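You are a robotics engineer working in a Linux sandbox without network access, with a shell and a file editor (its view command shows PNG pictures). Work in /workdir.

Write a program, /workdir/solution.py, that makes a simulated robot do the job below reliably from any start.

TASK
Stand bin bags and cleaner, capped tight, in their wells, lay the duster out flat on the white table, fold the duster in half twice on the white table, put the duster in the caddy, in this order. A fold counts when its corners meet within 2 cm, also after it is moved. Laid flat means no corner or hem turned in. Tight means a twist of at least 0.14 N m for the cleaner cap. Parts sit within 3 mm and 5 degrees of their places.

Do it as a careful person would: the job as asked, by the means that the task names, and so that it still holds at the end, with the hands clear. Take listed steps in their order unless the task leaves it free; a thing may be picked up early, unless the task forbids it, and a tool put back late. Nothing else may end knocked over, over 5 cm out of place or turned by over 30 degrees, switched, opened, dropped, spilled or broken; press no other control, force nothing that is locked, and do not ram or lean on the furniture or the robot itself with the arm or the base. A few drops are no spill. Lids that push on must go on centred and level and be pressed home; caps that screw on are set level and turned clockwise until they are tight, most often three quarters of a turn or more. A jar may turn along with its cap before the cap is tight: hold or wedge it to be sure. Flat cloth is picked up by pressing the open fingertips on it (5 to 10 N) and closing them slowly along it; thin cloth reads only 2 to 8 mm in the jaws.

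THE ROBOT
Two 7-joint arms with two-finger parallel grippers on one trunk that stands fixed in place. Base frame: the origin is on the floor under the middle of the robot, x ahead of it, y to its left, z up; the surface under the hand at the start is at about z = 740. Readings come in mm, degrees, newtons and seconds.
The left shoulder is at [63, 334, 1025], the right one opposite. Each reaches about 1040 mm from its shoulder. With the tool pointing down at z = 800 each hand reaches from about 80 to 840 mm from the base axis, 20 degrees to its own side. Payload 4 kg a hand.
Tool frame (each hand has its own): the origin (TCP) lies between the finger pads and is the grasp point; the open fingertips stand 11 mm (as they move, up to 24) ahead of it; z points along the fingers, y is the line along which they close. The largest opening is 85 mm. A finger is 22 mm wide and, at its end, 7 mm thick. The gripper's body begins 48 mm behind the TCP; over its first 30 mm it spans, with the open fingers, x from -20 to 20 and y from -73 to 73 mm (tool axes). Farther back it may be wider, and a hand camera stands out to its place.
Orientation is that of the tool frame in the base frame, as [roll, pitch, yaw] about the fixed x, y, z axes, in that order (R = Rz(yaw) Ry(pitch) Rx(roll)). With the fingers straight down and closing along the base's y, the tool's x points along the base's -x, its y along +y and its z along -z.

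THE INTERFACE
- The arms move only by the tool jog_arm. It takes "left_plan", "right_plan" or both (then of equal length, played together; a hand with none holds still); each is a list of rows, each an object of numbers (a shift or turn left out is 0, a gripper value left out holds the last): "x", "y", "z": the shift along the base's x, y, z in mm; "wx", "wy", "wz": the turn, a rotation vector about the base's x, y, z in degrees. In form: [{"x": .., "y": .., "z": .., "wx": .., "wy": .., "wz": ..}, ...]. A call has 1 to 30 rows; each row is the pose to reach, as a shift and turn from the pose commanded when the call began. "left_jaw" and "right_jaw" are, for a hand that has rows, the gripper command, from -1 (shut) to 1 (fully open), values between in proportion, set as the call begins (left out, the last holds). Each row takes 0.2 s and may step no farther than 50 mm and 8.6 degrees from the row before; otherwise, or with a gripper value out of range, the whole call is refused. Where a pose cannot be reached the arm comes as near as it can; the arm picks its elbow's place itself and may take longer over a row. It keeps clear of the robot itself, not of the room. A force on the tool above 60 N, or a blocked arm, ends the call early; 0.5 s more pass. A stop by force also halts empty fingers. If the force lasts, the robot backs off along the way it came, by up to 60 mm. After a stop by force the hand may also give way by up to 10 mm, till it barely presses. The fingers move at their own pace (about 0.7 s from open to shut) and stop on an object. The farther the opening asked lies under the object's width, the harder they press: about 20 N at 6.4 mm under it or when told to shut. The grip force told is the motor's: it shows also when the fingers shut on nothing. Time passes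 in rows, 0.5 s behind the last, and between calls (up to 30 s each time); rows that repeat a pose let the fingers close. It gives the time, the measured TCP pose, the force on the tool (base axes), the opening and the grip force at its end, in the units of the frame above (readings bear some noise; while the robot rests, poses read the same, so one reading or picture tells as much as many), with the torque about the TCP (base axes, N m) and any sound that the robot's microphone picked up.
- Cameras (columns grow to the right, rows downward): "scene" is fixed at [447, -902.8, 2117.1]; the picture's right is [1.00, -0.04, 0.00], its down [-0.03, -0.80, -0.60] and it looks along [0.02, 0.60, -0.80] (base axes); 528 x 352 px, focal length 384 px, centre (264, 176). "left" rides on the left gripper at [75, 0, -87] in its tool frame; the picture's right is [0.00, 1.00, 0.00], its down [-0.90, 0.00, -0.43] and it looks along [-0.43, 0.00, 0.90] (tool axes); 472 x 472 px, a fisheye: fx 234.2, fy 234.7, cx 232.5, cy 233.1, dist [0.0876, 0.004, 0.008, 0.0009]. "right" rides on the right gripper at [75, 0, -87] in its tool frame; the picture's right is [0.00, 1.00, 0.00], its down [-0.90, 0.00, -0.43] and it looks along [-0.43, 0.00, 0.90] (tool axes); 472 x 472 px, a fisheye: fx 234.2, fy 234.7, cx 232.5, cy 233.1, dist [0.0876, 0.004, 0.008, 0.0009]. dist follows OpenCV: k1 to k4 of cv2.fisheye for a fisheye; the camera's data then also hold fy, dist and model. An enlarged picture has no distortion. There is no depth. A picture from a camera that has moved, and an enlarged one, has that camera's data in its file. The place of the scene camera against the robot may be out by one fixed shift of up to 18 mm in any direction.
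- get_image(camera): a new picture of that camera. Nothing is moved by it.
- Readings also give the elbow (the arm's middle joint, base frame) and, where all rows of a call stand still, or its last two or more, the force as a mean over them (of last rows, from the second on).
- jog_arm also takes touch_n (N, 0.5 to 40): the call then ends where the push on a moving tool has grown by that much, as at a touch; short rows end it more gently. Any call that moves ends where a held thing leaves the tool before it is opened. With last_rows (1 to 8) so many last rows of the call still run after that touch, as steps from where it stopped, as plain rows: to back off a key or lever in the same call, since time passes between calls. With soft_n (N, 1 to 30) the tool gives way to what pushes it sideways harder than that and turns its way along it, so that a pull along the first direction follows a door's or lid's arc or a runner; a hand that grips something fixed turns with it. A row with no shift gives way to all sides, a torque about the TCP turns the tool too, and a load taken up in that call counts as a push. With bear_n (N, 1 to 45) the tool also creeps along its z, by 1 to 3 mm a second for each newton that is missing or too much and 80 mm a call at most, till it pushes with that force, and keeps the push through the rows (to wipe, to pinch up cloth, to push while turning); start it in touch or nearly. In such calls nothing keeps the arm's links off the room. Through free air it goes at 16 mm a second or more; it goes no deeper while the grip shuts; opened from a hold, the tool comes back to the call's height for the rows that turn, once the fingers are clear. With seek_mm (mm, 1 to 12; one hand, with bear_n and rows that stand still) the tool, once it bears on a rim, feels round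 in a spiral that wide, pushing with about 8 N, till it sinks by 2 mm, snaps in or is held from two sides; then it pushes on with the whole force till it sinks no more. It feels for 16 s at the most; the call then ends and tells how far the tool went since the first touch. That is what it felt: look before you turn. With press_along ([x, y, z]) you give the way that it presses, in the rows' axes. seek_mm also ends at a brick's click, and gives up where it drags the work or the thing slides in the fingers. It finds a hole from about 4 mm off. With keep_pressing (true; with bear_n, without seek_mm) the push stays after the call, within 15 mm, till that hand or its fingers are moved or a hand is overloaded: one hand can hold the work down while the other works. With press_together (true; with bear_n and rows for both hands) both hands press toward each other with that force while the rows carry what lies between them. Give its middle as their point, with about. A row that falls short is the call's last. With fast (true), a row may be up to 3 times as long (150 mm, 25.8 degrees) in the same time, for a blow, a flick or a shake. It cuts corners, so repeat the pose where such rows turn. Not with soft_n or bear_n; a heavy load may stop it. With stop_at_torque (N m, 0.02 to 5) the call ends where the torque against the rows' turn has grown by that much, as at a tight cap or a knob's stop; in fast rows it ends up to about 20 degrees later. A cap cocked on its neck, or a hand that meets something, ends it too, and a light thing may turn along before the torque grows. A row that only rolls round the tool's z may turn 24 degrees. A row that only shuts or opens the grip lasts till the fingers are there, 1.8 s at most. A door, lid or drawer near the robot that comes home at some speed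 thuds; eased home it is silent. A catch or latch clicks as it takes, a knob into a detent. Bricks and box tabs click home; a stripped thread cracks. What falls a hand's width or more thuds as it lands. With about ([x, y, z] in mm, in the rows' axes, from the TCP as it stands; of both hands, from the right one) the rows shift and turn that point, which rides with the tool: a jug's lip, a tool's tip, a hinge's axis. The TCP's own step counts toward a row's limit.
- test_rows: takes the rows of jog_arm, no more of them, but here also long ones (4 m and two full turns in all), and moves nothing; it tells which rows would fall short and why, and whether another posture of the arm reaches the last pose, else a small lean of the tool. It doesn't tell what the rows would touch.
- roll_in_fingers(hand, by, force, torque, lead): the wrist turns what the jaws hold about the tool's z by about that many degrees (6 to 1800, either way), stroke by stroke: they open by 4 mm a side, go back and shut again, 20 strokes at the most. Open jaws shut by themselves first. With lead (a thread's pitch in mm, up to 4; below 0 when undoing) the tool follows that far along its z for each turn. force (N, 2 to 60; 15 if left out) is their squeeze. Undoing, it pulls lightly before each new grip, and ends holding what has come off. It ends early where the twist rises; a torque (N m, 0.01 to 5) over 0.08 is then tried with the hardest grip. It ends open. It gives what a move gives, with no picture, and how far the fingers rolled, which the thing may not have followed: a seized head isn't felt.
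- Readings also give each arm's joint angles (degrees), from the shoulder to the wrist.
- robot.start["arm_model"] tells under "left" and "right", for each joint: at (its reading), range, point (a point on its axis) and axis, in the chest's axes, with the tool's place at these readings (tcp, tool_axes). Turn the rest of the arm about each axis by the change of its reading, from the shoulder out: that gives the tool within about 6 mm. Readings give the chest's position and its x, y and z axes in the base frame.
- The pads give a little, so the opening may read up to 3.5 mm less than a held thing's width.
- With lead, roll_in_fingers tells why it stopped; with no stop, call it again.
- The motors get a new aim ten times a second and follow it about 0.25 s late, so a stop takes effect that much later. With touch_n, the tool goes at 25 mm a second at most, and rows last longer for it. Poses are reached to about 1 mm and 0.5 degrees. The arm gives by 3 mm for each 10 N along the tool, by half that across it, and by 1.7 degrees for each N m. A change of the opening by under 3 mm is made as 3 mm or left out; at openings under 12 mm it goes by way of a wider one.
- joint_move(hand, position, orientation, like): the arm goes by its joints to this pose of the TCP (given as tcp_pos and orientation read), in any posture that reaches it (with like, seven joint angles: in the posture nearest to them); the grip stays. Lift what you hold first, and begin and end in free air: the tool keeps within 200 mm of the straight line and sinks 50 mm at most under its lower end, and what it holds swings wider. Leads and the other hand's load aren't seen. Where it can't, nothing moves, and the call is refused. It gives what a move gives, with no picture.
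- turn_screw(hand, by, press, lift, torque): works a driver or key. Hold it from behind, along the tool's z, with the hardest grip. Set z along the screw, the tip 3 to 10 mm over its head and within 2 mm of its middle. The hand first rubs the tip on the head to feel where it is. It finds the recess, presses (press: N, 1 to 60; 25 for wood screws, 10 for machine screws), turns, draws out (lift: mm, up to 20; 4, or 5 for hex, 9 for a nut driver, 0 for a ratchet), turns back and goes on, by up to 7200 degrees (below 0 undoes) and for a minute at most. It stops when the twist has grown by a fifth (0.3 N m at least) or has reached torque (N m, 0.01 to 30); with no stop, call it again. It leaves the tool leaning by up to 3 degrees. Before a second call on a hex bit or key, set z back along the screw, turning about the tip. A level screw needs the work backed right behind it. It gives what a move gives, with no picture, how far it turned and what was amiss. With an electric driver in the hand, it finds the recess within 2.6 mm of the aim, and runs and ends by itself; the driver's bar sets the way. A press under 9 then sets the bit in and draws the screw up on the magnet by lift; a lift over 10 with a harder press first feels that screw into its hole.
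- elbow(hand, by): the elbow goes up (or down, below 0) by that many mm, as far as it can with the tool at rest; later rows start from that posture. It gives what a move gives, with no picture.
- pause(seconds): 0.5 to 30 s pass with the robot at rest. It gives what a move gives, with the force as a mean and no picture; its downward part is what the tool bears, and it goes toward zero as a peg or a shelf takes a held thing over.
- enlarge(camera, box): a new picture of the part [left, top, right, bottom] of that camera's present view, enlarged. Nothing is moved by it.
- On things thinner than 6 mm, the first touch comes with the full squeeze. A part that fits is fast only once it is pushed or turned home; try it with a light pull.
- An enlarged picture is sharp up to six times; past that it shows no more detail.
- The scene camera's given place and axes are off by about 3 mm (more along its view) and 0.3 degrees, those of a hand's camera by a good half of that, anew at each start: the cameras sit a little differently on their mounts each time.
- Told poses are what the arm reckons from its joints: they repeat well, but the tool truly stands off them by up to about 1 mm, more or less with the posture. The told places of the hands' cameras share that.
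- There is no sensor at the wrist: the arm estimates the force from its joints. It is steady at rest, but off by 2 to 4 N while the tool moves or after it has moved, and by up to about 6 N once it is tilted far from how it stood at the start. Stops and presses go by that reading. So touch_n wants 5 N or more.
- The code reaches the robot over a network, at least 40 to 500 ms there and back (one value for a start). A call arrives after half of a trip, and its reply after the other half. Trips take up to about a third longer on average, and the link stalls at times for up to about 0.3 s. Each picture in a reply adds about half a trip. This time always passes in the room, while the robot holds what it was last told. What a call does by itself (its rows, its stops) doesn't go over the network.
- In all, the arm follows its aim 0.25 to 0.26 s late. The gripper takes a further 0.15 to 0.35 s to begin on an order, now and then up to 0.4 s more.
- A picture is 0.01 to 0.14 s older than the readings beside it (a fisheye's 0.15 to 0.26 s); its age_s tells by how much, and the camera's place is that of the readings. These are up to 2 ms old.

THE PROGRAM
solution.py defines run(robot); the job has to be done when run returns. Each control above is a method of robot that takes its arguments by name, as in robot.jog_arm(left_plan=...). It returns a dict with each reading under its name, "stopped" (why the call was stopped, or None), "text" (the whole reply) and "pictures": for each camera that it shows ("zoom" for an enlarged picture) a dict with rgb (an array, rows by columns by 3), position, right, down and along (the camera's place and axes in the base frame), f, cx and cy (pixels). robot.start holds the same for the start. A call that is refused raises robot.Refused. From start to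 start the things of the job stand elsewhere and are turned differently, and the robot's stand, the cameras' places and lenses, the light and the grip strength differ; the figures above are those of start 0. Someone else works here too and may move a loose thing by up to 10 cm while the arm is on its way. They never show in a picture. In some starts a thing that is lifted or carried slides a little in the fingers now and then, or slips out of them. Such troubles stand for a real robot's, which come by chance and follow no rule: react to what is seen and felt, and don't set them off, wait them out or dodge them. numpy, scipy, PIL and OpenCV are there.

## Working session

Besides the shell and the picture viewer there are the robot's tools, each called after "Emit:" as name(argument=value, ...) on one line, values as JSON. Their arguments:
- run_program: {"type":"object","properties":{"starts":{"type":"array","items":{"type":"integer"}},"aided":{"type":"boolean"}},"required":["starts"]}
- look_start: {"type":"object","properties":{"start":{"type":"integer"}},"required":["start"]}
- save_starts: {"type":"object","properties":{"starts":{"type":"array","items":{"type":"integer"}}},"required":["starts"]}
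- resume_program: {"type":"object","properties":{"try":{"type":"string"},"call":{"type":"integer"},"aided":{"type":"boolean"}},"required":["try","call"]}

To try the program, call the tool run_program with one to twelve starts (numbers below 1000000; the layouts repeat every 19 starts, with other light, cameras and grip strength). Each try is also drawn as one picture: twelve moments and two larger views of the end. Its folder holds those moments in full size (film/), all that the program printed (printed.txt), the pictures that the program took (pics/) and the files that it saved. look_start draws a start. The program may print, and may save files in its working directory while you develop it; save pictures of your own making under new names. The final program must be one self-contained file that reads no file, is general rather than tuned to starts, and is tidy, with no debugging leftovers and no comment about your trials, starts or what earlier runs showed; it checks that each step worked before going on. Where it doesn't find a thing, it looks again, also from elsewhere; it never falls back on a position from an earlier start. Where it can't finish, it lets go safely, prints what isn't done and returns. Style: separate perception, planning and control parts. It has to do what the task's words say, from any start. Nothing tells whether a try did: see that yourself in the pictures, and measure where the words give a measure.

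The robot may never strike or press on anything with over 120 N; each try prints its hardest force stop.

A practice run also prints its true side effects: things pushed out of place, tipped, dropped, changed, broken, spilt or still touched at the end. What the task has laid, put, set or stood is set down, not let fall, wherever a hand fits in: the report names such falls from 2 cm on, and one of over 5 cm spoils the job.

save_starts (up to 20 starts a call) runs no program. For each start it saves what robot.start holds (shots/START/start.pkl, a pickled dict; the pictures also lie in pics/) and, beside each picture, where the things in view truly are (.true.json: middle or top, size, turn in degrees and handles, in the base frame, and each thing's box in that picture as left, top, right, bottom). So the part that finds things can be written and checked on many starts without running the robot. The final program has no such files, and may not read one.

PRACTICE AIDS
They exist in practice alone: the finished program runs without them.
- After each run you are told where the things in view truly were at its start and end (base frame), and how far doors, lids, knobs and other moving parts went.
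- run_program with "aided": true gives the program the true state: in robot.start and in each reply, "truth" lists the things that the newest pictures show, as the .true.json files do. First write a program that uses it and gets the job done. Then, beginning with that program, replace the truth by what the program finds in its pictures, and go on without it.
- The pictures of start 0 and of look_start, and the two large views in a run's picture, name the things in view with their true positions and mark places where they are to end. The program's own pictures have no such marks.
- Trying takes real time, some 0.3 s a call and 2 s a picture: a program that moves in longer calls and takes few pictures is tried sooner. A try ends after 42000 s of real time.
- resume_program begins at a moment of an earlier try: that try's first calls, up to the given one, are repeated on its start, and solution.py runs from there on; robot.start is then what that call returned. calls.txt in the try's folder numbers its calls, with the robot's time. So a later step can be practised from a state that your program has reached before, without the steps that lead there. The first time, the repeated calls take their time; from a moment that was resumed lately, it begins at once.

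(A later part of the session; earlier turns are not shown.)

```bash
cd /workdir; cat src/f_cloth_planning.py; cat src/j_job.py
```

```text
# ----------------------------------------------------------------------
# Pinches on the duster
# ----------------------------------------------------------------------

@dataclass(frozen=True)
class Stack:
    """How so many layers are pinched.

    The inner finger presses on them `bite` in from their edge.  The outer one, lower by `drop`,
    sweeps the edge in till it stands between the pads as a ridge about `ridge` wide.
    """
    layers: int
    bite: float
    drop: float
    ridge: float

    @property
    def opening(self):
        return self.bite + 8

    @property
    def top(self):
        return TABLE_Z + 2 + 4 * self.layers


SINGLE, DOUBLE, HEAP = Stack(1, 44, 0, 6), Stack(2, 54, 4, 10), Stack(6, 44, 0, 10)
CORNER_INSET = 22.0


@dataclass(frozen=True)
class Pinch:
    """A hand's pinch with its inner finger on `pin`; `inward` points from the outer finger to it."""
    hand: str
    pin: np.ndarray
    inward: np.ndarray
    yaw: float
    stack: Stack = SINGLE
    tilt: float = 0.0
    centred: bool = False

    @staticmethod
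    def on_edge(hand, edge, inward, yaw=None, stack=SINGLE):
        yaw = yaw_closing_along(hand, edge, inward) if yaw is None else yaw
        return Pinch(hand, edge + inward * stack.bite, inward, yaw, stack)

    def pose(self, opening, z):
        """The pose at that opening, with the inner fingertip on the pin at the height z."""
        lean = math.asin(min(self.stack.drop / (opening + 7), 0.38))
        to_middle = np.append(self.inward * math.cos(lean), math.sin(lean)) * -opening / 2 * (not self.centred)
        return Pose(at_height(self.pin, z) + to_middle, self.yaw,
                    self.inward * math.degrees(lean) + left_of(self.inward) * self.tilt).backed(tips_ahead(opening))

    @property
    def start(self):
        return self.pose(self.stack.opening, self.stack.top)

    def possible(self, table, caddy, most_strain=6):
        return (table.holds(self.pin - self.inward * self.stack.bite, 6)
                and abs(self.yaw - easy_yaw(self.hand, self.pin)) < 160
                and clearance(self.start, self.stack.opening, {}, caddy) > 4
                and strain(self.hand, self.start) <= most_strain)


def flat_middle(table, caddy):
    """Where the duster is laid out: beside the caddy and as near as both hands work well."""
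    return vec(max(table.low[0] + 20, 310), caddy.middle[1] + CADDY_SIZE[1] / 2 + 50) + DUSTER_SIDE / 2


def hem_point(run, distance):
    """The point so far along a line that has the cloth on its left, and the way into the cloth."""
    index = round(distance / RUN_STEP)
    inward = left_of(unit(run[min(index + 7, len(run) - 1)] - run[max(index - 7, 0)]))
    return run[index] + inward * 2, inward


def run_length(run):
    return (len(run) - 1) * RUN_STEP


@dataclass
class Spread:
    """Two pinches on one hem, `span` apart along it; the cloth is to trail toward `side` * x."""
    pinches: dict
    span: float
    side: int

    @property
    def chord(self):
        return self.pinches["left"].pin - self.pinches["right"].pin

    @property
    def turn(self):
        return wrap(90 - heading(self.chord))

    def end_yaw(self, hand):
        pinch = self.pinches[hand]
        return pinch.yaw + self.turn + wrap(heading(vec(self.side, 0)) - heading(pinch.inward) - self.turn)

    def spare_room(self, middle):
        """The gap between the hands where they are nearest; none if a wrist would come to its end."""
        room = min(norm(self.chord), self.span)
        for hand, way in zip(HANDS, (1, -1)):
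            if abs(self.end_yaw(hand) - easy_yaw(hand, middle + vec(-100, way * 100))) > 160:
                return 0.0
            room -= 55 if direction(self.end_yaw(hand) + 180)[1] * way > 0 else 100
        return room

    def ways(self, middle):
        """Lift the duster till it hangs from the taut hem, then lay it down, drawing it along."""
        bite = SINGLE.bite
        end = middle + vec(self.side * (bite - DUSTER_SIDE / 2), (DUSTER_SIDE - 2 * CORNER_INSET - self.span) / 4)
        start = (self.pinches["left"].pin + self.pinches["right"].pin) / 2
        hung = end + vec(self.side * (DUSTER_SIDE + 38), 0)
        ways = {}
        for hand, way in zip(HANDS, (1, -1)):
            yaw, end_yaw = self.pinches[hand].yaw, self.end_yaw(hand)
            ways[hand] = []
            for share, height in ((0, 70), (0.2, 170), (0.4, 240), (0.6, 290), (0.8, 330), (1, 330)):
                width = norm(self.chord) + (self.span - 3 - norm(self.chord)) * share
                aside = direction(heading(self.chord) + self.turn * share) * way * width / 2
                tips = at_height(start + (hung - start) * share + aside, TABLE_Z + height)
                ways[hand].append(tips_pose(hand, tips, yaw + (end_yaw - yaw) * share))
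            for to_go, height in ((DUSTER_SIDE + 38, 286), (DUSTER_SIDE - 50, 248), (76, 36), (0, 10)):
                tips = at_height(end + vec(self.side * to_go, 0) + aside, TABLE_Z + height)
                ways[hand].append(tips_pose(hand, tips, end_yaw))
        return ways


def plan_spread(runs, table, caddy, chance, least_turn):
    """The widest two-handed hold on a hem that has to turn by `least_turn`; None if none is wide enough."""
    middle = flat_middle(table, caddy)
    best, best_worth = None, 0.0
    for run in runs:
        luck = chance.uniform(0, 25)
        for insets in product(CORNER_INSET + 2 + vec(0, 25, 50, 80), repeat=2):
            span = run_length(run) - sum(insets)
            if span < 125 or span > DUSTER_SIDE - 30 or span + luck < best_worth:
                continue
            ends = [hem_point(run, insets[0]), hem_point(run, run_length(run) - insets[1])]
            for side, *flips in product((1, -1), (0, 180, -180), (0, 180, -180)):
                spread = Spread({hand: Pinch.on_edge(hand, *end, yaw_closing_along(hand, *end) + flip)
                                 for hand, end, flip in zip(HANDS, ends[::side], flips)}, span, side)
                room = spread.spare_room(middle)
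                worth = span + luck - abs(spread.turn) / 6 - max(60 - room, 0) / 4
                if (worth > best_worth and room > 15 and least_turn <= abs(spread.turn) < 95
                        and all(pinch.possible(table, caddy) for pinch in spread.pinches.values())):
                    best, best_worth = spread, worth
    return best


def plan_trail(view, table, caddy, chance):
    """A left-handed pinch, at a corner if there is one, and the yaw at which the cloth trails from it."""
    options = []
    for run in view.hem_runs():
        length = run_length(run)
        for tip, distance, aslant in ((run[0], CORNER_INSET, 45), (run[-1], length - CORNER_INSET, -45)):
            edge, inward = hem_point(run, distance)
            at_corner = view.corners_near(tip, direction(heading(inward) - aslant), 10)
            options.append((min(length, 120) + 100 * bool(at_corner), edge, inward, aslant, SINGLE))
    outline = view.outline()
    for distance in np.arange(20, run_length(outline) - 20, 40):
        edge, inward = hem_point(outline, distance)
        options.append((norm(edge - outline.mean(0)) / 4, edge, inward, 0, DOUBLE))
    for _, edge, inward, aslant, stack in sorted(options, key=lambda option: chance.uniform(0, 70) - option[0]):
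        turn = wrap(-90 + aslant - heading(inward))
        pinch = Pinch.on_edge("left", edge, inward, yaw_closing_along("left", edge, inward, turn), stack)
        if pinch.possible(table, caddy, most_strain=15):
            return pinch, turn
    return None


def trail_way(pinch, turn, middle):
    """Lift the duster till it hangs free, then lay it down, drawing it away from the caddy."""
    x = middle[0] - 20
    stops = [(x, middle[1] + 60, 330), (x, middle[1] - 110, 420), (x, middle[1] + 140, 90), (x, middle[1] + 230, 10)]
    return ([tips_pose("left", at_height(pinch.pin, TABLE_Z + 110), pinch.yaw)]
            + [tips_pose("left", vec(x, y, TABLE_Z + height), pinch.yaw + turn) for x, y, height in stops])


def tray_pinch(view, caddy):
    """A right-handed pinch on the duster where it lies in the tray; None if it does not lie there."""
    places = view.place(np.argwhere(view.morph(view.mask, cv2.MORPH_ERODE, 36)))
    distances = np.linalg.norm(places - caddy.place(0, 62), axis=1)
    if not len(places) or distances.min() > 58:
        return None
    across = -left_of(caddy.to_tray)
    return Pinch("right", places[distances.argmin()], across, heading(across) + 270, HEAP, centred=True)


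def fetch_way(pinch, middle):
    """Lift the duster out of the tray till it hangs free, and lay it on the table."""
    stops = [(pinch.pin, 340), (middle + vec(-60, -30), 340), (middle + vec(-60, -30), 200), (middle, 25)]
    return [tips_pose("right", at_height(place, TABLE_Z + height), pinch.yaw) for place, height in stops]


# ----------------------------------------------------------------------
# Ways of the two folds and into the tray
# ----------------------------------------------------------------------

RIDGE = Stack(1, 36, 0, 6)
DRAPE_LEAN = 50.0
END_OVERHANG, PACK_OVERHANG = 27.0, 30.0
END_SKEW = 28.0
SPRING_BACK = 4.0
PULLED_DIAGONALS = (422.0, 444.0)


def smoothing_strokes(corners):
    """Pairs of strokes, {hand: (place, shift)}, that pull the flat duster taut along each diagonal.

    The second pair pulls a little more.  That shifts the upper half to the right in the first fold,
    and so gives the lower half some of the length that it needs to go round it in the second one.
    """
    pairs = []
    for left, right, length in zip((2, 3), (0, 1), PULLED_DIAGONALS):
        diagonal = corners[left] - corners[right]
        out, pull = unit(diagonal), np.clip(length - norm(diagonal), 6, 40) / 2
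        pairs.append({"left": (corners[left] - out * 36, out * pull),
                      "right": (corners[right] + out * 36, -out * pull)})
    return pairs


def ridge_pinches(corners):
    """Pinches on both ends of the flat duster's middle line."""
    ends = {"left": (corners[2] + corners[3]) / 2, "right": (corners[0] + corners[1]) / 2}
    left = unit(ends["left"] - ends["right"])
    return {hand: Pinch(hand, ends[hand] - side * left * 12, -left_of(left), heading(left) + 90 + 90 * side,
                        RIDGE, centred=True)
            for hand, side in zip(HANDS, (1, -1))}


def strip_edge(table, caddy):
    """Where the middle of the open edge, the far one, is to lie after the first fold."""
    return vec(max(table.low[0] + 175, 560), flat_middle(table, caddy)[1] + 40)


def ridge_ways(pinches, edge):
    """Lift the middle line till both halves hang together, then lay them down with their ends at `edge`."""
    start = (pinches["left"].pin + pinches["right"].pin) / 2
    chord = pinches["left"].pin - pinches["right"].pin
    turn = wrap(90 - heading(chord))
    ways = {}
    for (hand, pinch), side in zip(pinches.items(), (1, -1)):
        lifted = pinch.pin + (edge - start) * vec(0, 0.4)
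        ways[hand] = [tips_pose(hand, at_height(lifted, TABLE_Z + 160), pinch.yaw)]
        for along, height, lean in ((54, 150, 1), (54, 128, 1), (4, 105, 1), (-46, 75, 0.8), (-86, 40, 0.6),
                                    (-116, 12, 0.5), (-126, 10, 0)):
            tips = at_height(edge + vec(along, side * norm(chord) / 2), TABLE_Z + height)
            ways[hand].append(tips_pose(hand, tips, pinch.yaw + turn, (lean * DRAPE_LEAN, 0)))
    return ways


def end_pose(tips, left, pitch):
    """The left hand holding the strip's end flat; at a pitch over 0 its fingers point to the right."""
    yaw = heading(left) + 90
    swing = turn_matrix(np.append(left_of(left), 0) * pitch) @ turn_matrix(np.append(left, 0) * -END_SKEW)
    return Pose.from_axes(tips, swing @ Pose(tips, yaw).axes, yaw).backed(tips_ahead(0))


def flip_way(strip, length, table, inset):
    """From a grip on the strip's overhanging left end, an arch that turns this end over onto the right one."""
    corner = strip.corner(1, 1)
    start = vec((corner - strip.ahead * inset)[0], table.high[1] + 6, TABLE_Z + 5)
    depth, bite = np.array([strip.ahead, strip.left]) @ (corner - start[:2])
    short_of_end = bite + (length - EVEN_STRIP) / 2 - SPRING_BACK
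    goal = at_height(strip.corner(1, -1) - strip.ahead * depth + strip.left * short_of_end, TABLE_Z + 29)
    way = []
    for share in np.linspace(0, 1, 13):
        gone = (share + 1 - math.cos(math.pi * share)) / 3
        tips = start + (goal - start) * gone + vec(0, 0, 95 * math.sin(math.pi * share))
        way.append(end_pose(tips, strip.left, 58 - 118 * ramp(share, 0, 0.85)))
    return way


def overhang_place(table):
    """Where the folded duster's open corner stands out over the table's near edge, for the left hand."""
    return vec(table.low[0] - PACK_OVERHANG, min(table.high[1] - 25, 515))


CLAMP_HEADING = -75.0


def clamp_pose(tips, lean, turn=0.0, roll=0.0):
    """The left hand, reaching in from the left with one finger over the other till it is rolled."""
    way = CLAMP_HEADING + turn
    return Pose(tips, way + 270 + roll, direction(way) * lean).backed(tips_ahead(0))


def tray_way(clamped, caddy):
    """Lift the duster by its corners till it hangs, take it over the tray and lay it down, drawing it along."""
    way = [clamp_pose(at_height(clamped + vec(x, y), TABLE_Z + height), lean, roll=roll)
           for x, y, height, lean, roll in ((3, 0, 30, 66, 8), (22, -8, 80, 60, 27), (50, -25, 130, 54, 44),
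                                            (80, -45, 225, 48, 55))]
    turn = heading(caddy.to_tray) - 100
    ahead, left = direction(turn), direction(turn + 90)
    end = caddy.tray - ahead * 60 + left * 22
    return way + [clamp_pose(at_height(end + ahead * x + left * y, TABLE_Z + height), lean, turn, roll)
                  for x, y, height, lean, roll in ((115, -48, 225, 48, 55), (115, -48, 170, 48, 55),
                                                   (98, -38, 138, 48, 50), (68, -22, 106, 48, 41),
                                                   (38, -10, 78, 53, 27), (12, -2, 52, 55, 11), (0, 0, 38, 55, 0))]


# ======================================================================
# The job
# ======================================================================

def look_round(rig, scene):
    for hand in HANDS:
        rig.unwind(hand, REST[hand])
    scene.locate_table()
    scene.locate_caddy()
    scene.calibrate_camera()
    scene.survey([ROLL, BOTTLE, CAP])


def look_back(stowing):
    stowing.check_well(ROLL, SMALL_WELL)
    stowing.check_well(CAPPED, LARGE_WELL)


def run(robot):
    rig = Rig(robot)
    scene = Scene(rig)
    stowing, folding = Stowing(rig, scene), Folding(rig, scene)
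    steps = {
        "find the things": lambda: look_round(rig, scene),
        "stand the bin bags in their well": lambda: stowing.persist(stowing.stand_in_well, ROLL, SMALL_WELL),
        "cap the cleaner tight": lambda: stowing.persist(stowing.cap_cleaner),
        "stand the cleaner in its well": lambda: stowing.persist(stowing.stand_in_well, CAPPED, LARGE_WELL),
        "lay the duster out, fold it twice and put it in the caddy": folding.fold_and_stow,
        "see that bin bags and cleaner still stand in their wells": lambda: look_back(stowing),
    }
    for done, (name, step) in enumerate(steps.items()):
        try:
            step()
        except Exception as trouble:
            print(f"Stopped, since {trouble}. Not done: {'; '.join(list(steps)[done:])}.")
            break
        print(f"Done: {name}.")
    try:
        folding.hands.let_go()
    except Trouble as trouble:
        print(f"The hands are not clear, since {trouble}.")
```

```bash
cd /workdir; cat src/g_control.py; cat dev/stereo.py; cat dev/job.py
```

```text
# ======================================================================
# Control
# ======================================================================

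FULLY_OPEN = 85.0
MOST_ROWS = 30


class Trouble(Exception):
    """A step did not work; the message says what was seen or felt."""


class Lost(Trouble):
    """A thing shows in none of the looks for it."""


class Rig:
    """The robot's two hands and their cameras, moved and aimed in the base frame."""

    def __init__(self, robot):
        self.robot = robot
        self.reading = dict(robot.start)
        self.lenses = {}
        self.gains = {}
        self.camera_error = {hand: np.zeros(3) for hand in HANDS}

    def call(self, name, **arguments):
        try:
            reply = getattr(self.robot, name)(**arguments)
        except self.robot.Refused as refusal:
            raise Trouble(f"the robot refused {name} ({refusal})") from refusal
        self.reading.update(reply)
        return reply

    # Readings

    def point(self, hand):
        return vec(*self.reading[hand + "_tcp_pos"])

    def axes(self, hand):
        return Rotation.from_euler("xyz", self.reading[hand + "_orientation"], degrees=True).as_matrix()

    def pose(self, hand):
        last_joint = self.reading[hand + "_joint angles"][6] * (-1 if hand == "left" else 1)
        return Pose.from_axes(self.point(hand), self.axes(hand), easy_yaw(hand, self.point(hand)) + last_joint)

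    def opening(self, hand):
        return self.reading[hand + "_opening"]

    def force(self, hand):
        return vec(*self.reading[hand + "_wrist_force"])

    def twist(self, hand):
        return self.reading[hand + "_ft_torque"][2]

    # Moves

    @staticmethod
    def _jaws(hands, opening):
        if opening is None:
            return {}
        return {hand + "_jaw": float(np.clip(2 * opening / FULLY_OPEN - 1, -1, 1)) for hand in hands}

    @staticmethod
    def _row(base, pose):
        values = (*(pose.point - base.point), *turn_between(base.axes, pose.axes))
        return {key: round(float(value), 3) for key, value in zip(("x", "y", "z", "wx", "wy", "wz"), values)}

    def move(self, goals, step=45.0, opening=None, hold=0, **options):
        """Take each hand through its goals, `step` mm a row; tell whether nothing cut the move short."""
        goals = {hand: way if isinstance(way, list) else [way] for hand, way in goals.items()}
        legs = max(len(way) for way in goals.values())
        rows = plan_rows({hand: self.pose(hand) for hand in goals}, goals, np.broadcast_to(step, legs))
        rows = {hand: poses + poses[-1:] * hold for hand, poses in rows.items()}
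        for first in range(0, max(map(len, rows.values())) - 1, MOST_ROWS):
            plans = {hand + "_plan": [self._row(poses[first], pose)
                                      for pose in poses[first + 1:first + 1 + MOST_ROWS]]
                     for hand, poses in rows.items()}
            reply = self.call("jog_arm", **plans, **self._jaws(goals, opening), **options)
            if reply["stopped"] or "out of reach" in reply["text"]:
                return False
        return True

    def insist(self, goals, **options):
        """Move, and go on if cloth that slides off the fingers has ended the call."""
        return self.move(goals, **options) or self.move(goals, **options)

    def aim(self, hand, pose):
        """Go to the pose, and correct what is left of the arm's error."""
        pose = within_reach(hand, pose)
        for _ in range(3):
            self.move({hand: pose})
            if norm(self.point(hand) - pose.point) < 0.4 and norm(turn_between(self.axes(hand), pose.axes)) < 0.25:
                return

    def travel(self, hand, pose, height, **options):
        """Go to the pose by way of at least that height."""
        now = self.pose(hand)
        return self.move({hand: [now.at(max(now.point[2], height)), pose.at(max(pose.point[2], height)), pose]},
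                         **options)

    def stay(self, hands, rows, opening=None, **options):
        plans = {hand + "_plan": [{"z": 0.0}] * rows for hand in hands}
        return self.call("jog_arm", **plans, **self._jaws(hands, opening), **options)

    def bear(self, hands, force):
        """Creep down till each hand presses with about that force and sinks no more."""
        for _ in range(6):
            heights = {hand: self.point(hand)[2] for hand in hands}
            self.stay(hands, 4, bear_n=force, press_along=[0, 0, -1])
            if all(self.force(hand)[2] > force - 3 and self.point(hand)[2] > z - 1.5 for hand, z in heights.items()):
                return

    def roll(self, hand, angle, **options):
        """Turn the hand about the upright, anticlockwise seen from above."""
        steps = math.ceil(abs(angle) / (10 if options else 20))
        rows = [{"wz": angle * (step + 1) / steps} for step in range(steps)]
        return self.call("jog_arm", **{hand + "_plan": rows + rows[-1:]}, **options)

    def unwind(self, hand, pose):
        """Go to the pose: by the joints, with the elbow up and the wrist untwisted, or else straight."""
        side = -1 if hand == "left" else 1
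        like = [side * heading(outward(hand, pose.point)), 20, 0, 85, 0, 75,
                side * (pose.yaw - easy_yaw(hand, pose.point))]
        orientation = Rotation.from_matrix(pose.axes).as_euler("xyz", degrees=True)
        try:
            self.call("joint_move", hand=hand, position=pose.point.tolist(), orientation=orientation.tolist(),
                      like=[float(angle) for angle in like])
        except Trouble:
            self.move({hand: pose})

    # Pictures

    def picture(self, hand):
        data = self.call("get_image", camera=hand)["pictures"][hand]
        to_tool = self.axes(hand).T
        self.lenses[hand] = (data, to_tool @ (data["position"] - self.point(hand)),
                             {key: to_tool @ data[key] for key in ("right", "down", "along")})
        if hand not in self.gains:
            self.gains[hand] = colour_gains(data["rgb"])
        return self._camera(hand, data)

    def _camera(self, hand, data):
        return Camera({**data, "rgb": data["rgb"] * self.gains[hand],
                       "position": data["position"] - self.axes(hand) @ self.camera_error[hand]})

    def correct_camera(self, hand, distance, scale, shift=(0, 0)):
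        """Allow for the camera's showing things shifted and `scale` times their size from that far above."""
        self.camera_error[hand] += self.axes(hand).T @ vec(*shift, distance * (1 - 1 / scale))

    def close_up(self, hand, centre, half):
        """An enlarged picture of the level square round `centre`, as far as it is in view."""
        if hand not in self.lenses:
            self.picture(hand)
        data, mount, axes = self.lenses[hand]
        tool = self.axes(hand)
        lens = Camera({**data, "position": self.point(hand) + tool @ mount,
                       **{key: tool @ axis for key, axis in axes.items()}})
        square = vec((1, 1, 0), (1, -1, 0), (-1, 1, 0), (-1, -1, 0), (1, 0, 0), (-1, 0, 0), (0, 1, 0), (0, -1, 0))
        pixels = lens.project(centre + square * np.append(np.broadcast_to(half, 2), 0))
        size = vec(*lens.rgb.shape[1::-1])
        low = np.clip(pixels.min(0), 20, size - 36)
        high = np.clip(pixels.max(0), low + 16, size - 20)
        return self.enlarged(hand, [int(low[0]), int(low[1]), math.ceil(high[0]), math.ceil(high[1])])

    def enlarged(self, hand, box):
        if hand not in self.lenses:
            self.picture(hand)
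        return self._camera(hand, self.call("enlarge", camera=hand, box=box)["pictures"]["zoom"])
import sys,glob,re,json,pickle
sys.path.insert(0,'/workdir/dev')
from viz import *
S=load_src(); globals().update({k:v for k,v in S.__dict__.items() if not k.startswith('__')})
def cases(batches):
  for b in batches:
    for d in sorted(glob.glob(f'/workdir/runs/{b}_*')):
        for m in re.findall(r'STEREO (.*)',open(d+'/log.txt').read()):
            j=json.loads(m); F=[]
            for c in j['calls']:
                k=pickle.load(open(f'{d}/k{c:03d}_look.pkl','rb')); cams,*r=k['obj']
                F.append(Folded(ClothView([Camera(x) for x in cams],*r)))
            C=np.array([t for t in k['truth'] if t['name']=='duster'][-1]['own_corners'])[j['ids']]
            yield d.split('/')[-1],j,F,C
def height(a,b,corner):
    pts=[at_height(f.tips(*corner)[0],f.view.z) for f in (a,b)]
    par=lambda z:(a.view.camera.slide(pts[0],z)-b.view.camera.slide(pts[1],z))[:2]
    low,rate=par(0),par(1)-par(0); z=-(low@rate)/(rate@rate); return z,norm(par(z))
if __name__=='__main__':
    E=[]
    for name,j,F,C in cases(sys.argv[1:]):
        hs=[height(F[0],f,j['corner']) for f in F[1:]]+[height(F[2],F[3],j['corner'])]
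        E.append([h[0]-C[3,2] for h in hs])
        print(name,j['calls'][0],j['floor'],j['ids'],'z4',C[3,2]-j['floor'],' '.join(f'{h[0]-C[3,2]:5.1f}({h[1]:.1f})' for h in hs),'gap',round(F[0].gap_of_four(*j['corner'])),round(max(norm((a-b)[:2]) for a in C for b in C)),'3D',round(max(norm((a-b)) for a in C for b in C)))
    E=np.array(E); print(np.median(E,0),E.std(0),1.48*np.median(abs(E-np.median(E,0)),0))
rig=Rig(spy)
ids=[0,1,2,3]
def set_ids():
    global ids
    o=order(truth()); ids=[o[1],o[2],o[3],o[0]]
def layers():
    C=truth()[ids]; return ' '.join(f'({c[0]-C[0,0]:.0f},{c[1]-C[0,1]:.0f},z{c[2]-740:.0f})' for c in C)+f' spread {spread(C)} top {spy.thing("duster")["top_z"]-740:.0f} c1 {C[0,:2].round()}'
def pairs():
    C=truth()[ids]; f=lambda a,b:f'({a[0]-b[0]:.0f},{a[1]-b[1]:.0f},z{a[2]-740:.0f})'
    return 'left '+f(C[2],C[3])+' right '+f(C[1],C[0])+f' c4 {C[3,:2].round()} c1 {C[0,:2].round()}'
def looked(a,v):
    save('look',v); return f'area {v.area/DUSTER_SIDE**2:.2f} runs {[round(run_length(r)) for r in v.hem_runs()]} corners {len(v.corners)}'
trace(ClothHands,'look',looked)
trace(ClothHands,'pinch',lambda a,r:{h:(p.pin.round().tolist(),round(heading(p.inward)),round(p.yaw),p.stack.layers,rig.opening(h)) for h,p in a[0].items()})
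trace(ClothHands,'carry'); trace(ClothHands,'release')
trace(Folding,'_spread',lambda a,r:f'span {a[0].span:.0f} side {a[0].side} turn {a[0].turn:.0f}'); trace(Folding,'_trail')
trace(ClothHands,'clamp',lambda a,r:(rig.opening('left') if r else 0,pairs() if a[1]<74 else layers()))
trace(Folding,'inspect',lambda a,r:fmt(r)+' || '+(pairs() if a[0]==2 else layers()))
trace(Folding,'smooth',lambda a,r:shear())
def snap(name,cam='scene',box=None):
    p=spy.enlarge(camera=cam,box=box)['pictures']['zoom'] if box else spy.get_image(camera=cam)['pictures'][cam]
    spy.show(name,np.ascontiguousarray(p['rgb'][...,::-1]))
def scene_zoom(name,point,half=45):
    c=Camera(spy.get_image(camera='scene')['pictures']['scene']); u,v=c.project(point)
    snap(name,'scene',[int(u-half),int(v-half),int(u+half),int(v+half)])
def variant(options):
    import fcntl
    with open('/workdir/tmp/counter','r+') as f:
        fcntl.flock(f,fcntl.LOCK_EX); n=int(f.read() or 0); f.seek(0); f.write(str(n+1)); f.truncate()
    o=options[n%len(options)]; spy.say('VARIANT',o); return o
def rigid():
    for h in HANDS: rig.unwind(h,REST[h])
    sc.locate_table(); sc.locate_caddy(); sc.calibrate_camera(); sc.survey([ROLL,BOTTLE,CAP])
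    st=Stowing(rig,sc); st.persist(st.stand_in_well,ROLL,SMALL_WELL); st.persist(st.cap_cleaner); st.persist(st.stand_in_well,CAPPED,LARGE_WELL)
    spy.say('RIGID',sc.table,sc.caddy,rig.camera_error)
def fmt(f): return f'FL {f.corner(1,1).round()} FR {f.corner(1,-1).round()} skew {f.skew:.1f} size {f.size.round()} area {f.view.area/DUSTER_SIDE**2:.3f}'
sc=Scene(rig)
def start1(centre):
    global fo,hands,ids
    sc.table=Table(vec(250,-662),vec(830,538)); sc.caddy=Caddy(vec(521,-371),vec(0,1),1.)
    fo=Folding(rig,sc); hands=fo.hands; hands.centre=vec(*centre); rig.stay(['left'],1); ids=[1,2,3,0]
def true_flat():
    C=truth()[:,:2]; m=C.mean(0); return np.array([min(C,key=lambda c:abs(wrap(heading(c-m)-a))) for a in (-135,-45,45,135)])
def profile(name,target,half=95):
    hands.rest('left'); t=at_height(target,TABLE_Z+18)
    eye=t+vec(-150,0,105); pose=Pose(eye,90,vec(0,25)); pose=replace(pose,point=eye-pose.axes@CAMERA_ON_TOOL)
    pose=Pose(eye,180,vec(-5,20)); pose=replace(pose,point=eye-pose.axes@CAMERA_ON_TOOL)
    pose=Pose(eye+vec(0,0,25),360,vec(0,10)); pose=replace(pose,point=pose.point-pose.axes@CAMERA_ON_TOOL)
    rig.travel('right',pose,900,opening=85,hold=2); c=rig.close_up('right',t,(60,half))
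    v,u=np.mgrid[-55:30:0.25,-half:half:0.25]; P=t+u[...,None]*vec(0,-1,0)+v[...,None]*vec(0,0,-1); px=c.project(P).astype(np.float32)
    im=cv2.remap(np.clip(c.rgb*1.8,0,255).astype(np.uint8)[...,::-1],px[...,0],px[...,1],cv2.INTER_CUBIC); spy.show(name,im); hands.rest('right')
def shear():
    c=true_flat(); d=unit(c[2]+c[3]-c[0]-c[1]); return f'pred a {(c[3]-c[2])@d:.0f} b {(c[0]-c[1])@d:.0f} diag {norm(c[2]-c[0]):.0f} {norm(c[3]-c[1]):.0f} sides {[round(norm(c[i]-c[i-1])) for i in range(4)]} top {spy.thing("duster")["top_z"]-740:.0f}'
def flat_done(a,r):
    set_ids(); return 'FLAT '+shear()
trace(Folding,'lay_flat',flat_done)
def full(tries=1):
    global fo,hands
    rigid(); fo=Folding(rig,sc); hands=fo.hands; fo.fold_and_stow(tries); spy.say('END',layers())
def resume(run,centre):
    """take table, caddy and corner ids from an earlier log"""
    global fo,hands,ids
    log=open(f'/workdir/runs/{run}/log.txt').read()
    n=[float(a) for a in re.findall(r'-?\d+\.\d*(?:e-?\d+)?',re.search(r'RIGID(.*)',log).group(1))]
    sc.table=Table(vec(*n[:2]),vec(*n[2:4])); sc.caddy=Caddy(vec(*n[4:6]),vec(*n[6:8]),1.); rig.camera_error['right']=vec(*n[-3:])
    sc.standing={ROLL:at_height(sc.caddy.place(*WELL_PLACES[SMALL_WELL]),864),CAPPED:at_height(sc.caddy.place(*WELL_PLACES[LARGE_WELL]),891)}
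    if 'FLAT' in log:
        o=order(np.array(json.loads(re.findall(r'# (\[\[.*?\]\])',log[:log.rindex('FLAT')])[-1]),float)); ids=[o[1],o[2],o[3],o[0]]
    fo=Folding(rig,sc); hands=fo.hands; hands.centre=vec(*centre) if centre is not None else sc.caddy.tray; rig.stay(['left'],1)
def can(hand,pose):
    r=spy._r.test_rows(**{hand+'_plan':[rig._row(rig.pose(hand),pose)]}); return r['text'].replace('\n',' ')[:150]
trace(Folding,'_fetch')
def whole(n=None):
    lay=Folding.lay_flat; count=[0]
    def limited(self):
        count[0]+=1
        if n and count[0]>n: raise Lost('enough')
        return lay(self)
    Folding.lay_flat=limited
    S.Rig=lambda r:rig; S.Scene=lambda r:sc; f=Folding.fold_and_stow
    def g(self): spy.say('RIGID',sc.table,sc.caddy,rig.camera_error); f(self)
    Folding.fold_and_stow=g
    S.run(spy); spy.say('END',layers())
trace(Folding,'match_cameras',lambda a,r:rig.camera_error)
def rigid_only():
    rims=S.find_rims; low=[]
    def spied(c,thing,near,reach):
        r=rims(c,thing,near,reach)
        if r[1]<0.85: spy.say('RIMS',thing.name,near.round(),(r[0]-near).round(1),round(r[1],2))
        return r
    S.find_rims=spied
    def only(self):
        spy.say('RIGID',sc.table,sc.caddy,rig.camera_error); self.hands.centre=flat_middle(sc.table,sc.caddy)+vec(60,280); self.hands.look()
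    Folding.fold_and_stow=only; S.Rig=lambda r:rig; S.Scene=lambda r:sc; S.run(spy)
trace(Scene,'measure_left_edge',lambda a,r:sc.table)
def cycles(n):
    """n times all the way into the tray, whatever the gaps"""
    def check(gap,limit,when):
        if when=='in the caddy': raise Trouble(f"the duster's corners lie about {gap:.0f} mm apart {when}")
        spy.say(f"The duster's corners meet within about {gap:.0f} mm {when}.")
    Folding.check_gap=staticmethod(check); whole(n)
def drops(which,lo=0.1,hi=1.0,tilt=(0,16),seed=0,skip=0):
    """rigid part with one thing let fall somewhere on its first carry"""
    rng=np.random.default_rng(spy.no+seed); target=which[spy.no%len(which)]; left=[1+skip]
    go=Scene.go
    def t(self,pose,opening=None):
        if left[0]>1 and sc.load and sc.load.thing is target: left[0]-=1
        elif left[0] and sc.load and sc.load.thing is target:
            left[0]-=1; now=rig.pose('right'); way=low_way(now,pose,sc.load,sc.standing,sc.caddy); s=rng.uniform(lo,hi); way=way[:max(1,round(s*len(way)))]; mid=way[-1]
            d=direction(heading(pose.point-now.point)+rng.uniform(-70,70)); a=rng.uniform(*tilt)
            rig.move({'right':way+[replace(mid,lean=mid.lean-d*a)]},step=30)
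            rig.stay(['right'],2,opening=85); rig.move({'right':rig.pose('right').shifted(z=30)}); rig.stay(['right'],3,opening=0)
            spy.say('DROP',target.name,round(s,2),'tilt',round(a),'at',mid.point.round(),'gap',sc.caddy.gap(mid.point).round())
            scene_zoom('drop',at_height(mid.point,760),40)
            return self.check_load()
        return go(self,pose,opening)
    Scene.go=t
    rims=S.find_rims
    def spied(c,thing,near,reach):
        r=rims(c,thing,near,reach)
        if r[1]<0.8: spy.say('RIMS',thing.name,near.round(),(r[0]-near).round(1),round(r[1],2))
        return r
    S.find_rims=spied
    trace(Scene,'sees_lying',lambda a,r:(a[0].name,a[1].round(),r,sc.lying.get(a[0])))
    def only(self): spy.say('RIGID',sc.table,sc.caddy,rig.camera_error)
    Folding.fold_and_stow=only; S.Rig=lambda r:rig; S.Scene=lambda r:sc; S.run(spy)
def d3():
    C=truth()[ids]; return f' 3D {max(norm(a-b) for a in C for b in C):.0f} dz {np.ptp(C[:,2]):.0f}'
def pat(hands,place,floor,force,opening,yaw,name):
    over=lambda z:tips_pose('right',at_height(place,z),yaw,opening=opening)
    hands.rest('left')
    rig.insist({'right':[rig.pose('right').at(max(rig.point('right')[2],880)),over(860),over(floor+55)]},opening=opening)
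    rig.move({'right':over(floor+19)},step=8); rig.bear(['right'],force)
    rig.insist({'right':[rig.pose('right').shifted(z=r) for r in (25,120)]},step=[8,40],hold=2)
    spy.get_image(camera='right'); spy.say('PAT',name,layers()+d3())
def pats(n):
    insp=Folding.inspect
    def g(self,layers_,floor_z=TABLE_Z,corner=(0,0)):
        f=insp(self,layers_,floor_z,corner)
        if corner==(0,0): return f
        spy.say('PAT','--before tray' if floor_z>TABLE_Z else '--before table',layers()+d3())
        far,left=corner; c=f.corner(far,left); a=-f.ahead*far; b=-f.left*left
        P={'corner8':(c+20*a+22*b,8,0,270),'corner25':(c+20*a+22*b,25,0,270),'inner':(c+45*a+45*b,10,0,270),'middle':(c+75*a+75*b,15,70,270),
           'hemA':(c+80*a+22*b,10,0,270),'hemB':(c+20*a+80*b,10,0,270),'thick':(c+115*a+115*b,15,0,270),'foldA':(c+130*a+25*b,15,0,270),'foldB':(c+22*a+120*b,15,0,270)}
        seq=[['corner8','corner25','middle'],['inner','hemA','hemB','corner8'],['middle','thick','corner8'],['foldA','foldB','corner8']][spy.no%4]
        for k in seq: pat(self.hands,P[k][0],floor_z,*P[k][1:],k)
        return insp(self,layers_,floor_z,corner)
    Folding.inspect=g; cycles(n)
def stereo(n):
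    insp=Folding.inspect
    def g(self,layers_,floor_z=TABLE_Z,corner=(0,0)):
        f=insp(self,layers_,floor_z,corner)
        if corner!=(0,0):
            calls=[spy.n]
            for aside in (vec(-55,-72),vec(-65,140),vec(125,-60)):
                self.hands.look(floor_z+16,PACK_VIEW,corner*aside); calls.append(spy.n)
            spy.say('STEREO',json.dumps(dict(calls=calls,corner=corner,ids=[int(i) for i in ids],floor=floor_z)))
        return f
    Folding.inspect=g; cycles(n)
```

```bash
cd /workdir; ls runs | tail -15; grep -c "" runs/100_start*/log.txt; grep -n "Trouble" runs/100_start*/log.txt | cut -c1-170 | head -80
```

```text
099_start1409
099_start1410
099_start205
100_start1500
100_start1501
100_start1502
100_start1503
100_start1504
100_start1505
100_start1506
100_start1507
100_start1508
100_start1509
100_start1510
100_start1511
runs/100_start1500/log.txt:1394
runs/100_start1501/log.txt:1431
runs/100_start1502/log.txt:1542
runs/100_start1503/log.txt:1606
runs/100_start1504/log.txt:1448
runs/100_start1505/log.txt:1135
runs/100_start1506/log.txt:1150
runs/100_start1507/log.txt:1345
runs/100_start1508/log.txt:1111
runs/100_start1509/log.txt:1528
runs/100_start1510/log.txt:1257
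runs/100_start1511/log.txt:1146
runs/100_start1500/log.txt:42:[61 t=116 r=87] Trouble: the cleaner bottle has slid in the fingers.
runs/100_start1500/log.txt:66:[97 t=172 r=140] Trouble: the bottle is not where it was set down.
runs/100_start1500/log.txt:181:[217 t=404 r=367] Trouble: the capped cleaner is not between the fingers.
runs/100_start1500/log.txt:614:[674 t=1272 r=2087] Trouble: the duster's corners lie about 8 mm apart in the caddy.
runs/100_start1500/log.txt:988:[1049 t=2002 r=3539] Trouble: the duster's corners lie about 11 mm apart in the caddy.
runs/100_start1500/log.txt:1390:[1461 t=2786 r=4974] Trouble: the duster's corners lie about 21 mm apart in the caddy.
runs/100_start1501/log.txt:627:[663 t=1156 r=2132] Trouble: the duster's corners lie about 11 mm apart in the caddy.
runs/100_start1501/log.txt:913:[950 t=1655 r=3140] Trouble: the duster's corners lie about 20 mm apart in the caddy.
runs/100_start1501/log.txt:1427:[1465 t=2550 r=4986] Trouble: the duster's corners lie about 14 mm apart in the caddy.
runs/100_start1502/log.txt:226:[254 t=420 r=558] Trouble: the duster is not between the fingers.
runs/100_start1502/log.txt:735:[768 t=1329 r=2412] Trouble: the duster's corners lie about 21 mm apart in the caddy.
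runs/100_start1502/log.txt:1024:[1059 t=1839 r=3380] Trouble: the duster's corners lie about 19 mm apart in the caddy.
runs/100_start1502/log.txt:1538:[1571 t=2740 r=5366] Trouble: the duster's corners lie about 14 mm apart in the caddy.
runs/100_start1503/log.txt:528:[563 t=981 r=1731] Trouble: the duster's corners lie about 18 mm apart in the caddy.
runs/100_start1503/log.txt:790:[818 t=1430 r=2897] Trouble: the duster is not between the fingers.
runs/100_start1503/log.txt:807:[836 t=1452 r=2934] Trouble: the duster is not between the fingers.
runs/100_start1503/log.txt:1047:[1079 t=1878 r=3700] Trouble: the duster's corners lie about 10 mm apart in the caddy.
runs/100_start1503/log.txt:1602:[1626 t=2833 r=5559] Trouble: the duster's corners lie about 16 mm apart in the caddy.
runs/100_start1504/log.txt:484:[521 t=1098 r=1566] Trouble: the duster's corners lie about 23 mm apart in the caddy.
runs/100_start1504/log.txt:775:[812 t=1737 r=2801] Trouble: the duster's corners lie about 6 mm apart in the caddy.
runs/100_start1504/log.txt:1122:[1163 t=2485 r=4264] Trouble: the duster is not between the fingers.
runs/100_start1504/log.txt:1442:[1482 t=3165 r=5873] Trouble: the duster did not come to lie flat.
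runs/100_start1505/log.txt:58:[79 t=140 r=105] Trouble: the fingers did not close on the cleaner cap.
runs/100_start1505/log.txt:415:[462 t=818 r=1176] Trouble: the duster's corners lie about 15 mm apart in the caddy.
runs/100_start1505/log.txt:787:[830 t=1512 r=2669] Trouble: the duster's corners lie about 10 mm apart in the caddy.
runs/100_start1505/log.txt:1131:[1173 t=2156 r=3911] Trouble: the duster's corners lie about 20 mm apart in the caddy.
runs/100_start1506/log.txt:542:[576 t=1178 r=1903] Trouble: the duster's corners lie about 22 mm apart in the caddy.
runs/100_start1506/log.txt:804:[839 t=1713 r=2992] Trouble: the duster's corners lie about 13 mm apart in the caddy.
runs/100_start1506/log.txt:1146:[1180 t=2420 r=4429] Trouble: the duster's corners lie about 18 mm apart in the caddy.
runs/100_start1507/log.txt:820:[847 t=1494 r=2703] Trouble: the duster's corners lie about 14 mm apart in the caddy.
runs/100_start1507/log.txt:1081:[1109 t=1958 r=3615] Trouble: the duster's corners lie about 16 mm apart in the caddy.
runs/100_start1507/log.txt:1341:[1370 t=2412 r=4526] Trouble: the duster's corners lie about 25 mm apart in the caddy.
runs/100_start1508/log.txt:451:[485 t=863 r=1419] Trouble: the duster's corners lie about 15 mm apart in the caddy.
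runs/100_start1508/log.txt:797:[828 t=1478 r=2740] Trouble: the duster's corners lie about 18 mm apart in the caddy.
runs/100_start1508/log.txt:1107:[1137 t=2043 r=4003] Trouble: the duster's corners lie about 13 mm apart in the caddy.
runs/100_start1509/log.txt:303:[334 t=610 r=903] Trouble: the hands did not get over the duster.
runs/100_start1509/log.txt:314:[347 t=633 r=918] Trouble: the hands did not get over the duster.
runs/100_start1509/log.txt:325:[360 t=656 r=933] Trouble: the hands did not get over the duster.
runs/100_start1509/log.txt:336:[373 t=680 r=947] Trouble: the hands did not get over the duster.
runs/100_start1509/log.txt:347:[386 t=702 r=962] Trouble: the hands did not get over the duster.
runs/100_start1509/log.txt:625:[673 t=1256 r=1965] Trouble: the duster's corners lie about 22 mm apart in the caddy.
runs/100_start1509/log.txt:941:[993 t=1871 r=3186] Trouble: the duster's corners lie about 22 mm apart in the caddy.
runs/100_start1509/log.txt:1281:[1326 t=2500 r=4644] Trouble: the duster is not between the fingers.
runs/100_start1509/log.txt:1524:[1571 t=2976 r=5544] Trouble: the duster's corners lie about 21 mm apart in the caddy.
runs/100_start1510/log.txt:56:[77 t=134 r=101] Trouble: the fingers did not close on the cleaner cap.
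runs/100_start1510/log.txt:559:[611 t=1081 r=1720] Trouble: the duster's corners lie about 18 mm apart in the caddy.
runs/100_start1510/log.txt:820:[871 t=1549 r=2634] Trouble: the duster's corners lie about 16 mm apart in the caddy.
runs/100_start1510/log.txt:1253:[1301 t=2298 r=4151] Trouble: the duster's corners lie about 22 mm apart in the caddy.
runs/100_start1511/log.txt:226:[256 t=538 r=702] Trouble: the duster is not between the fingers.
runs/100_start1511/log.txt:424:[461 t=980 r=1509] Trouble: the duster's corners lie about 13 mm apart in the caddy.
runs/100_start1511/log.txt:687:[725 t=1553 r=2588] Trouble: the duster's corners lie about 21 mm apart in the caddy.
runs/100_start1511/log.txt:1142:[1178 t=2518 r=4386] Trouble: the duster's corners lie about 15 mm apart in the caddy.
```

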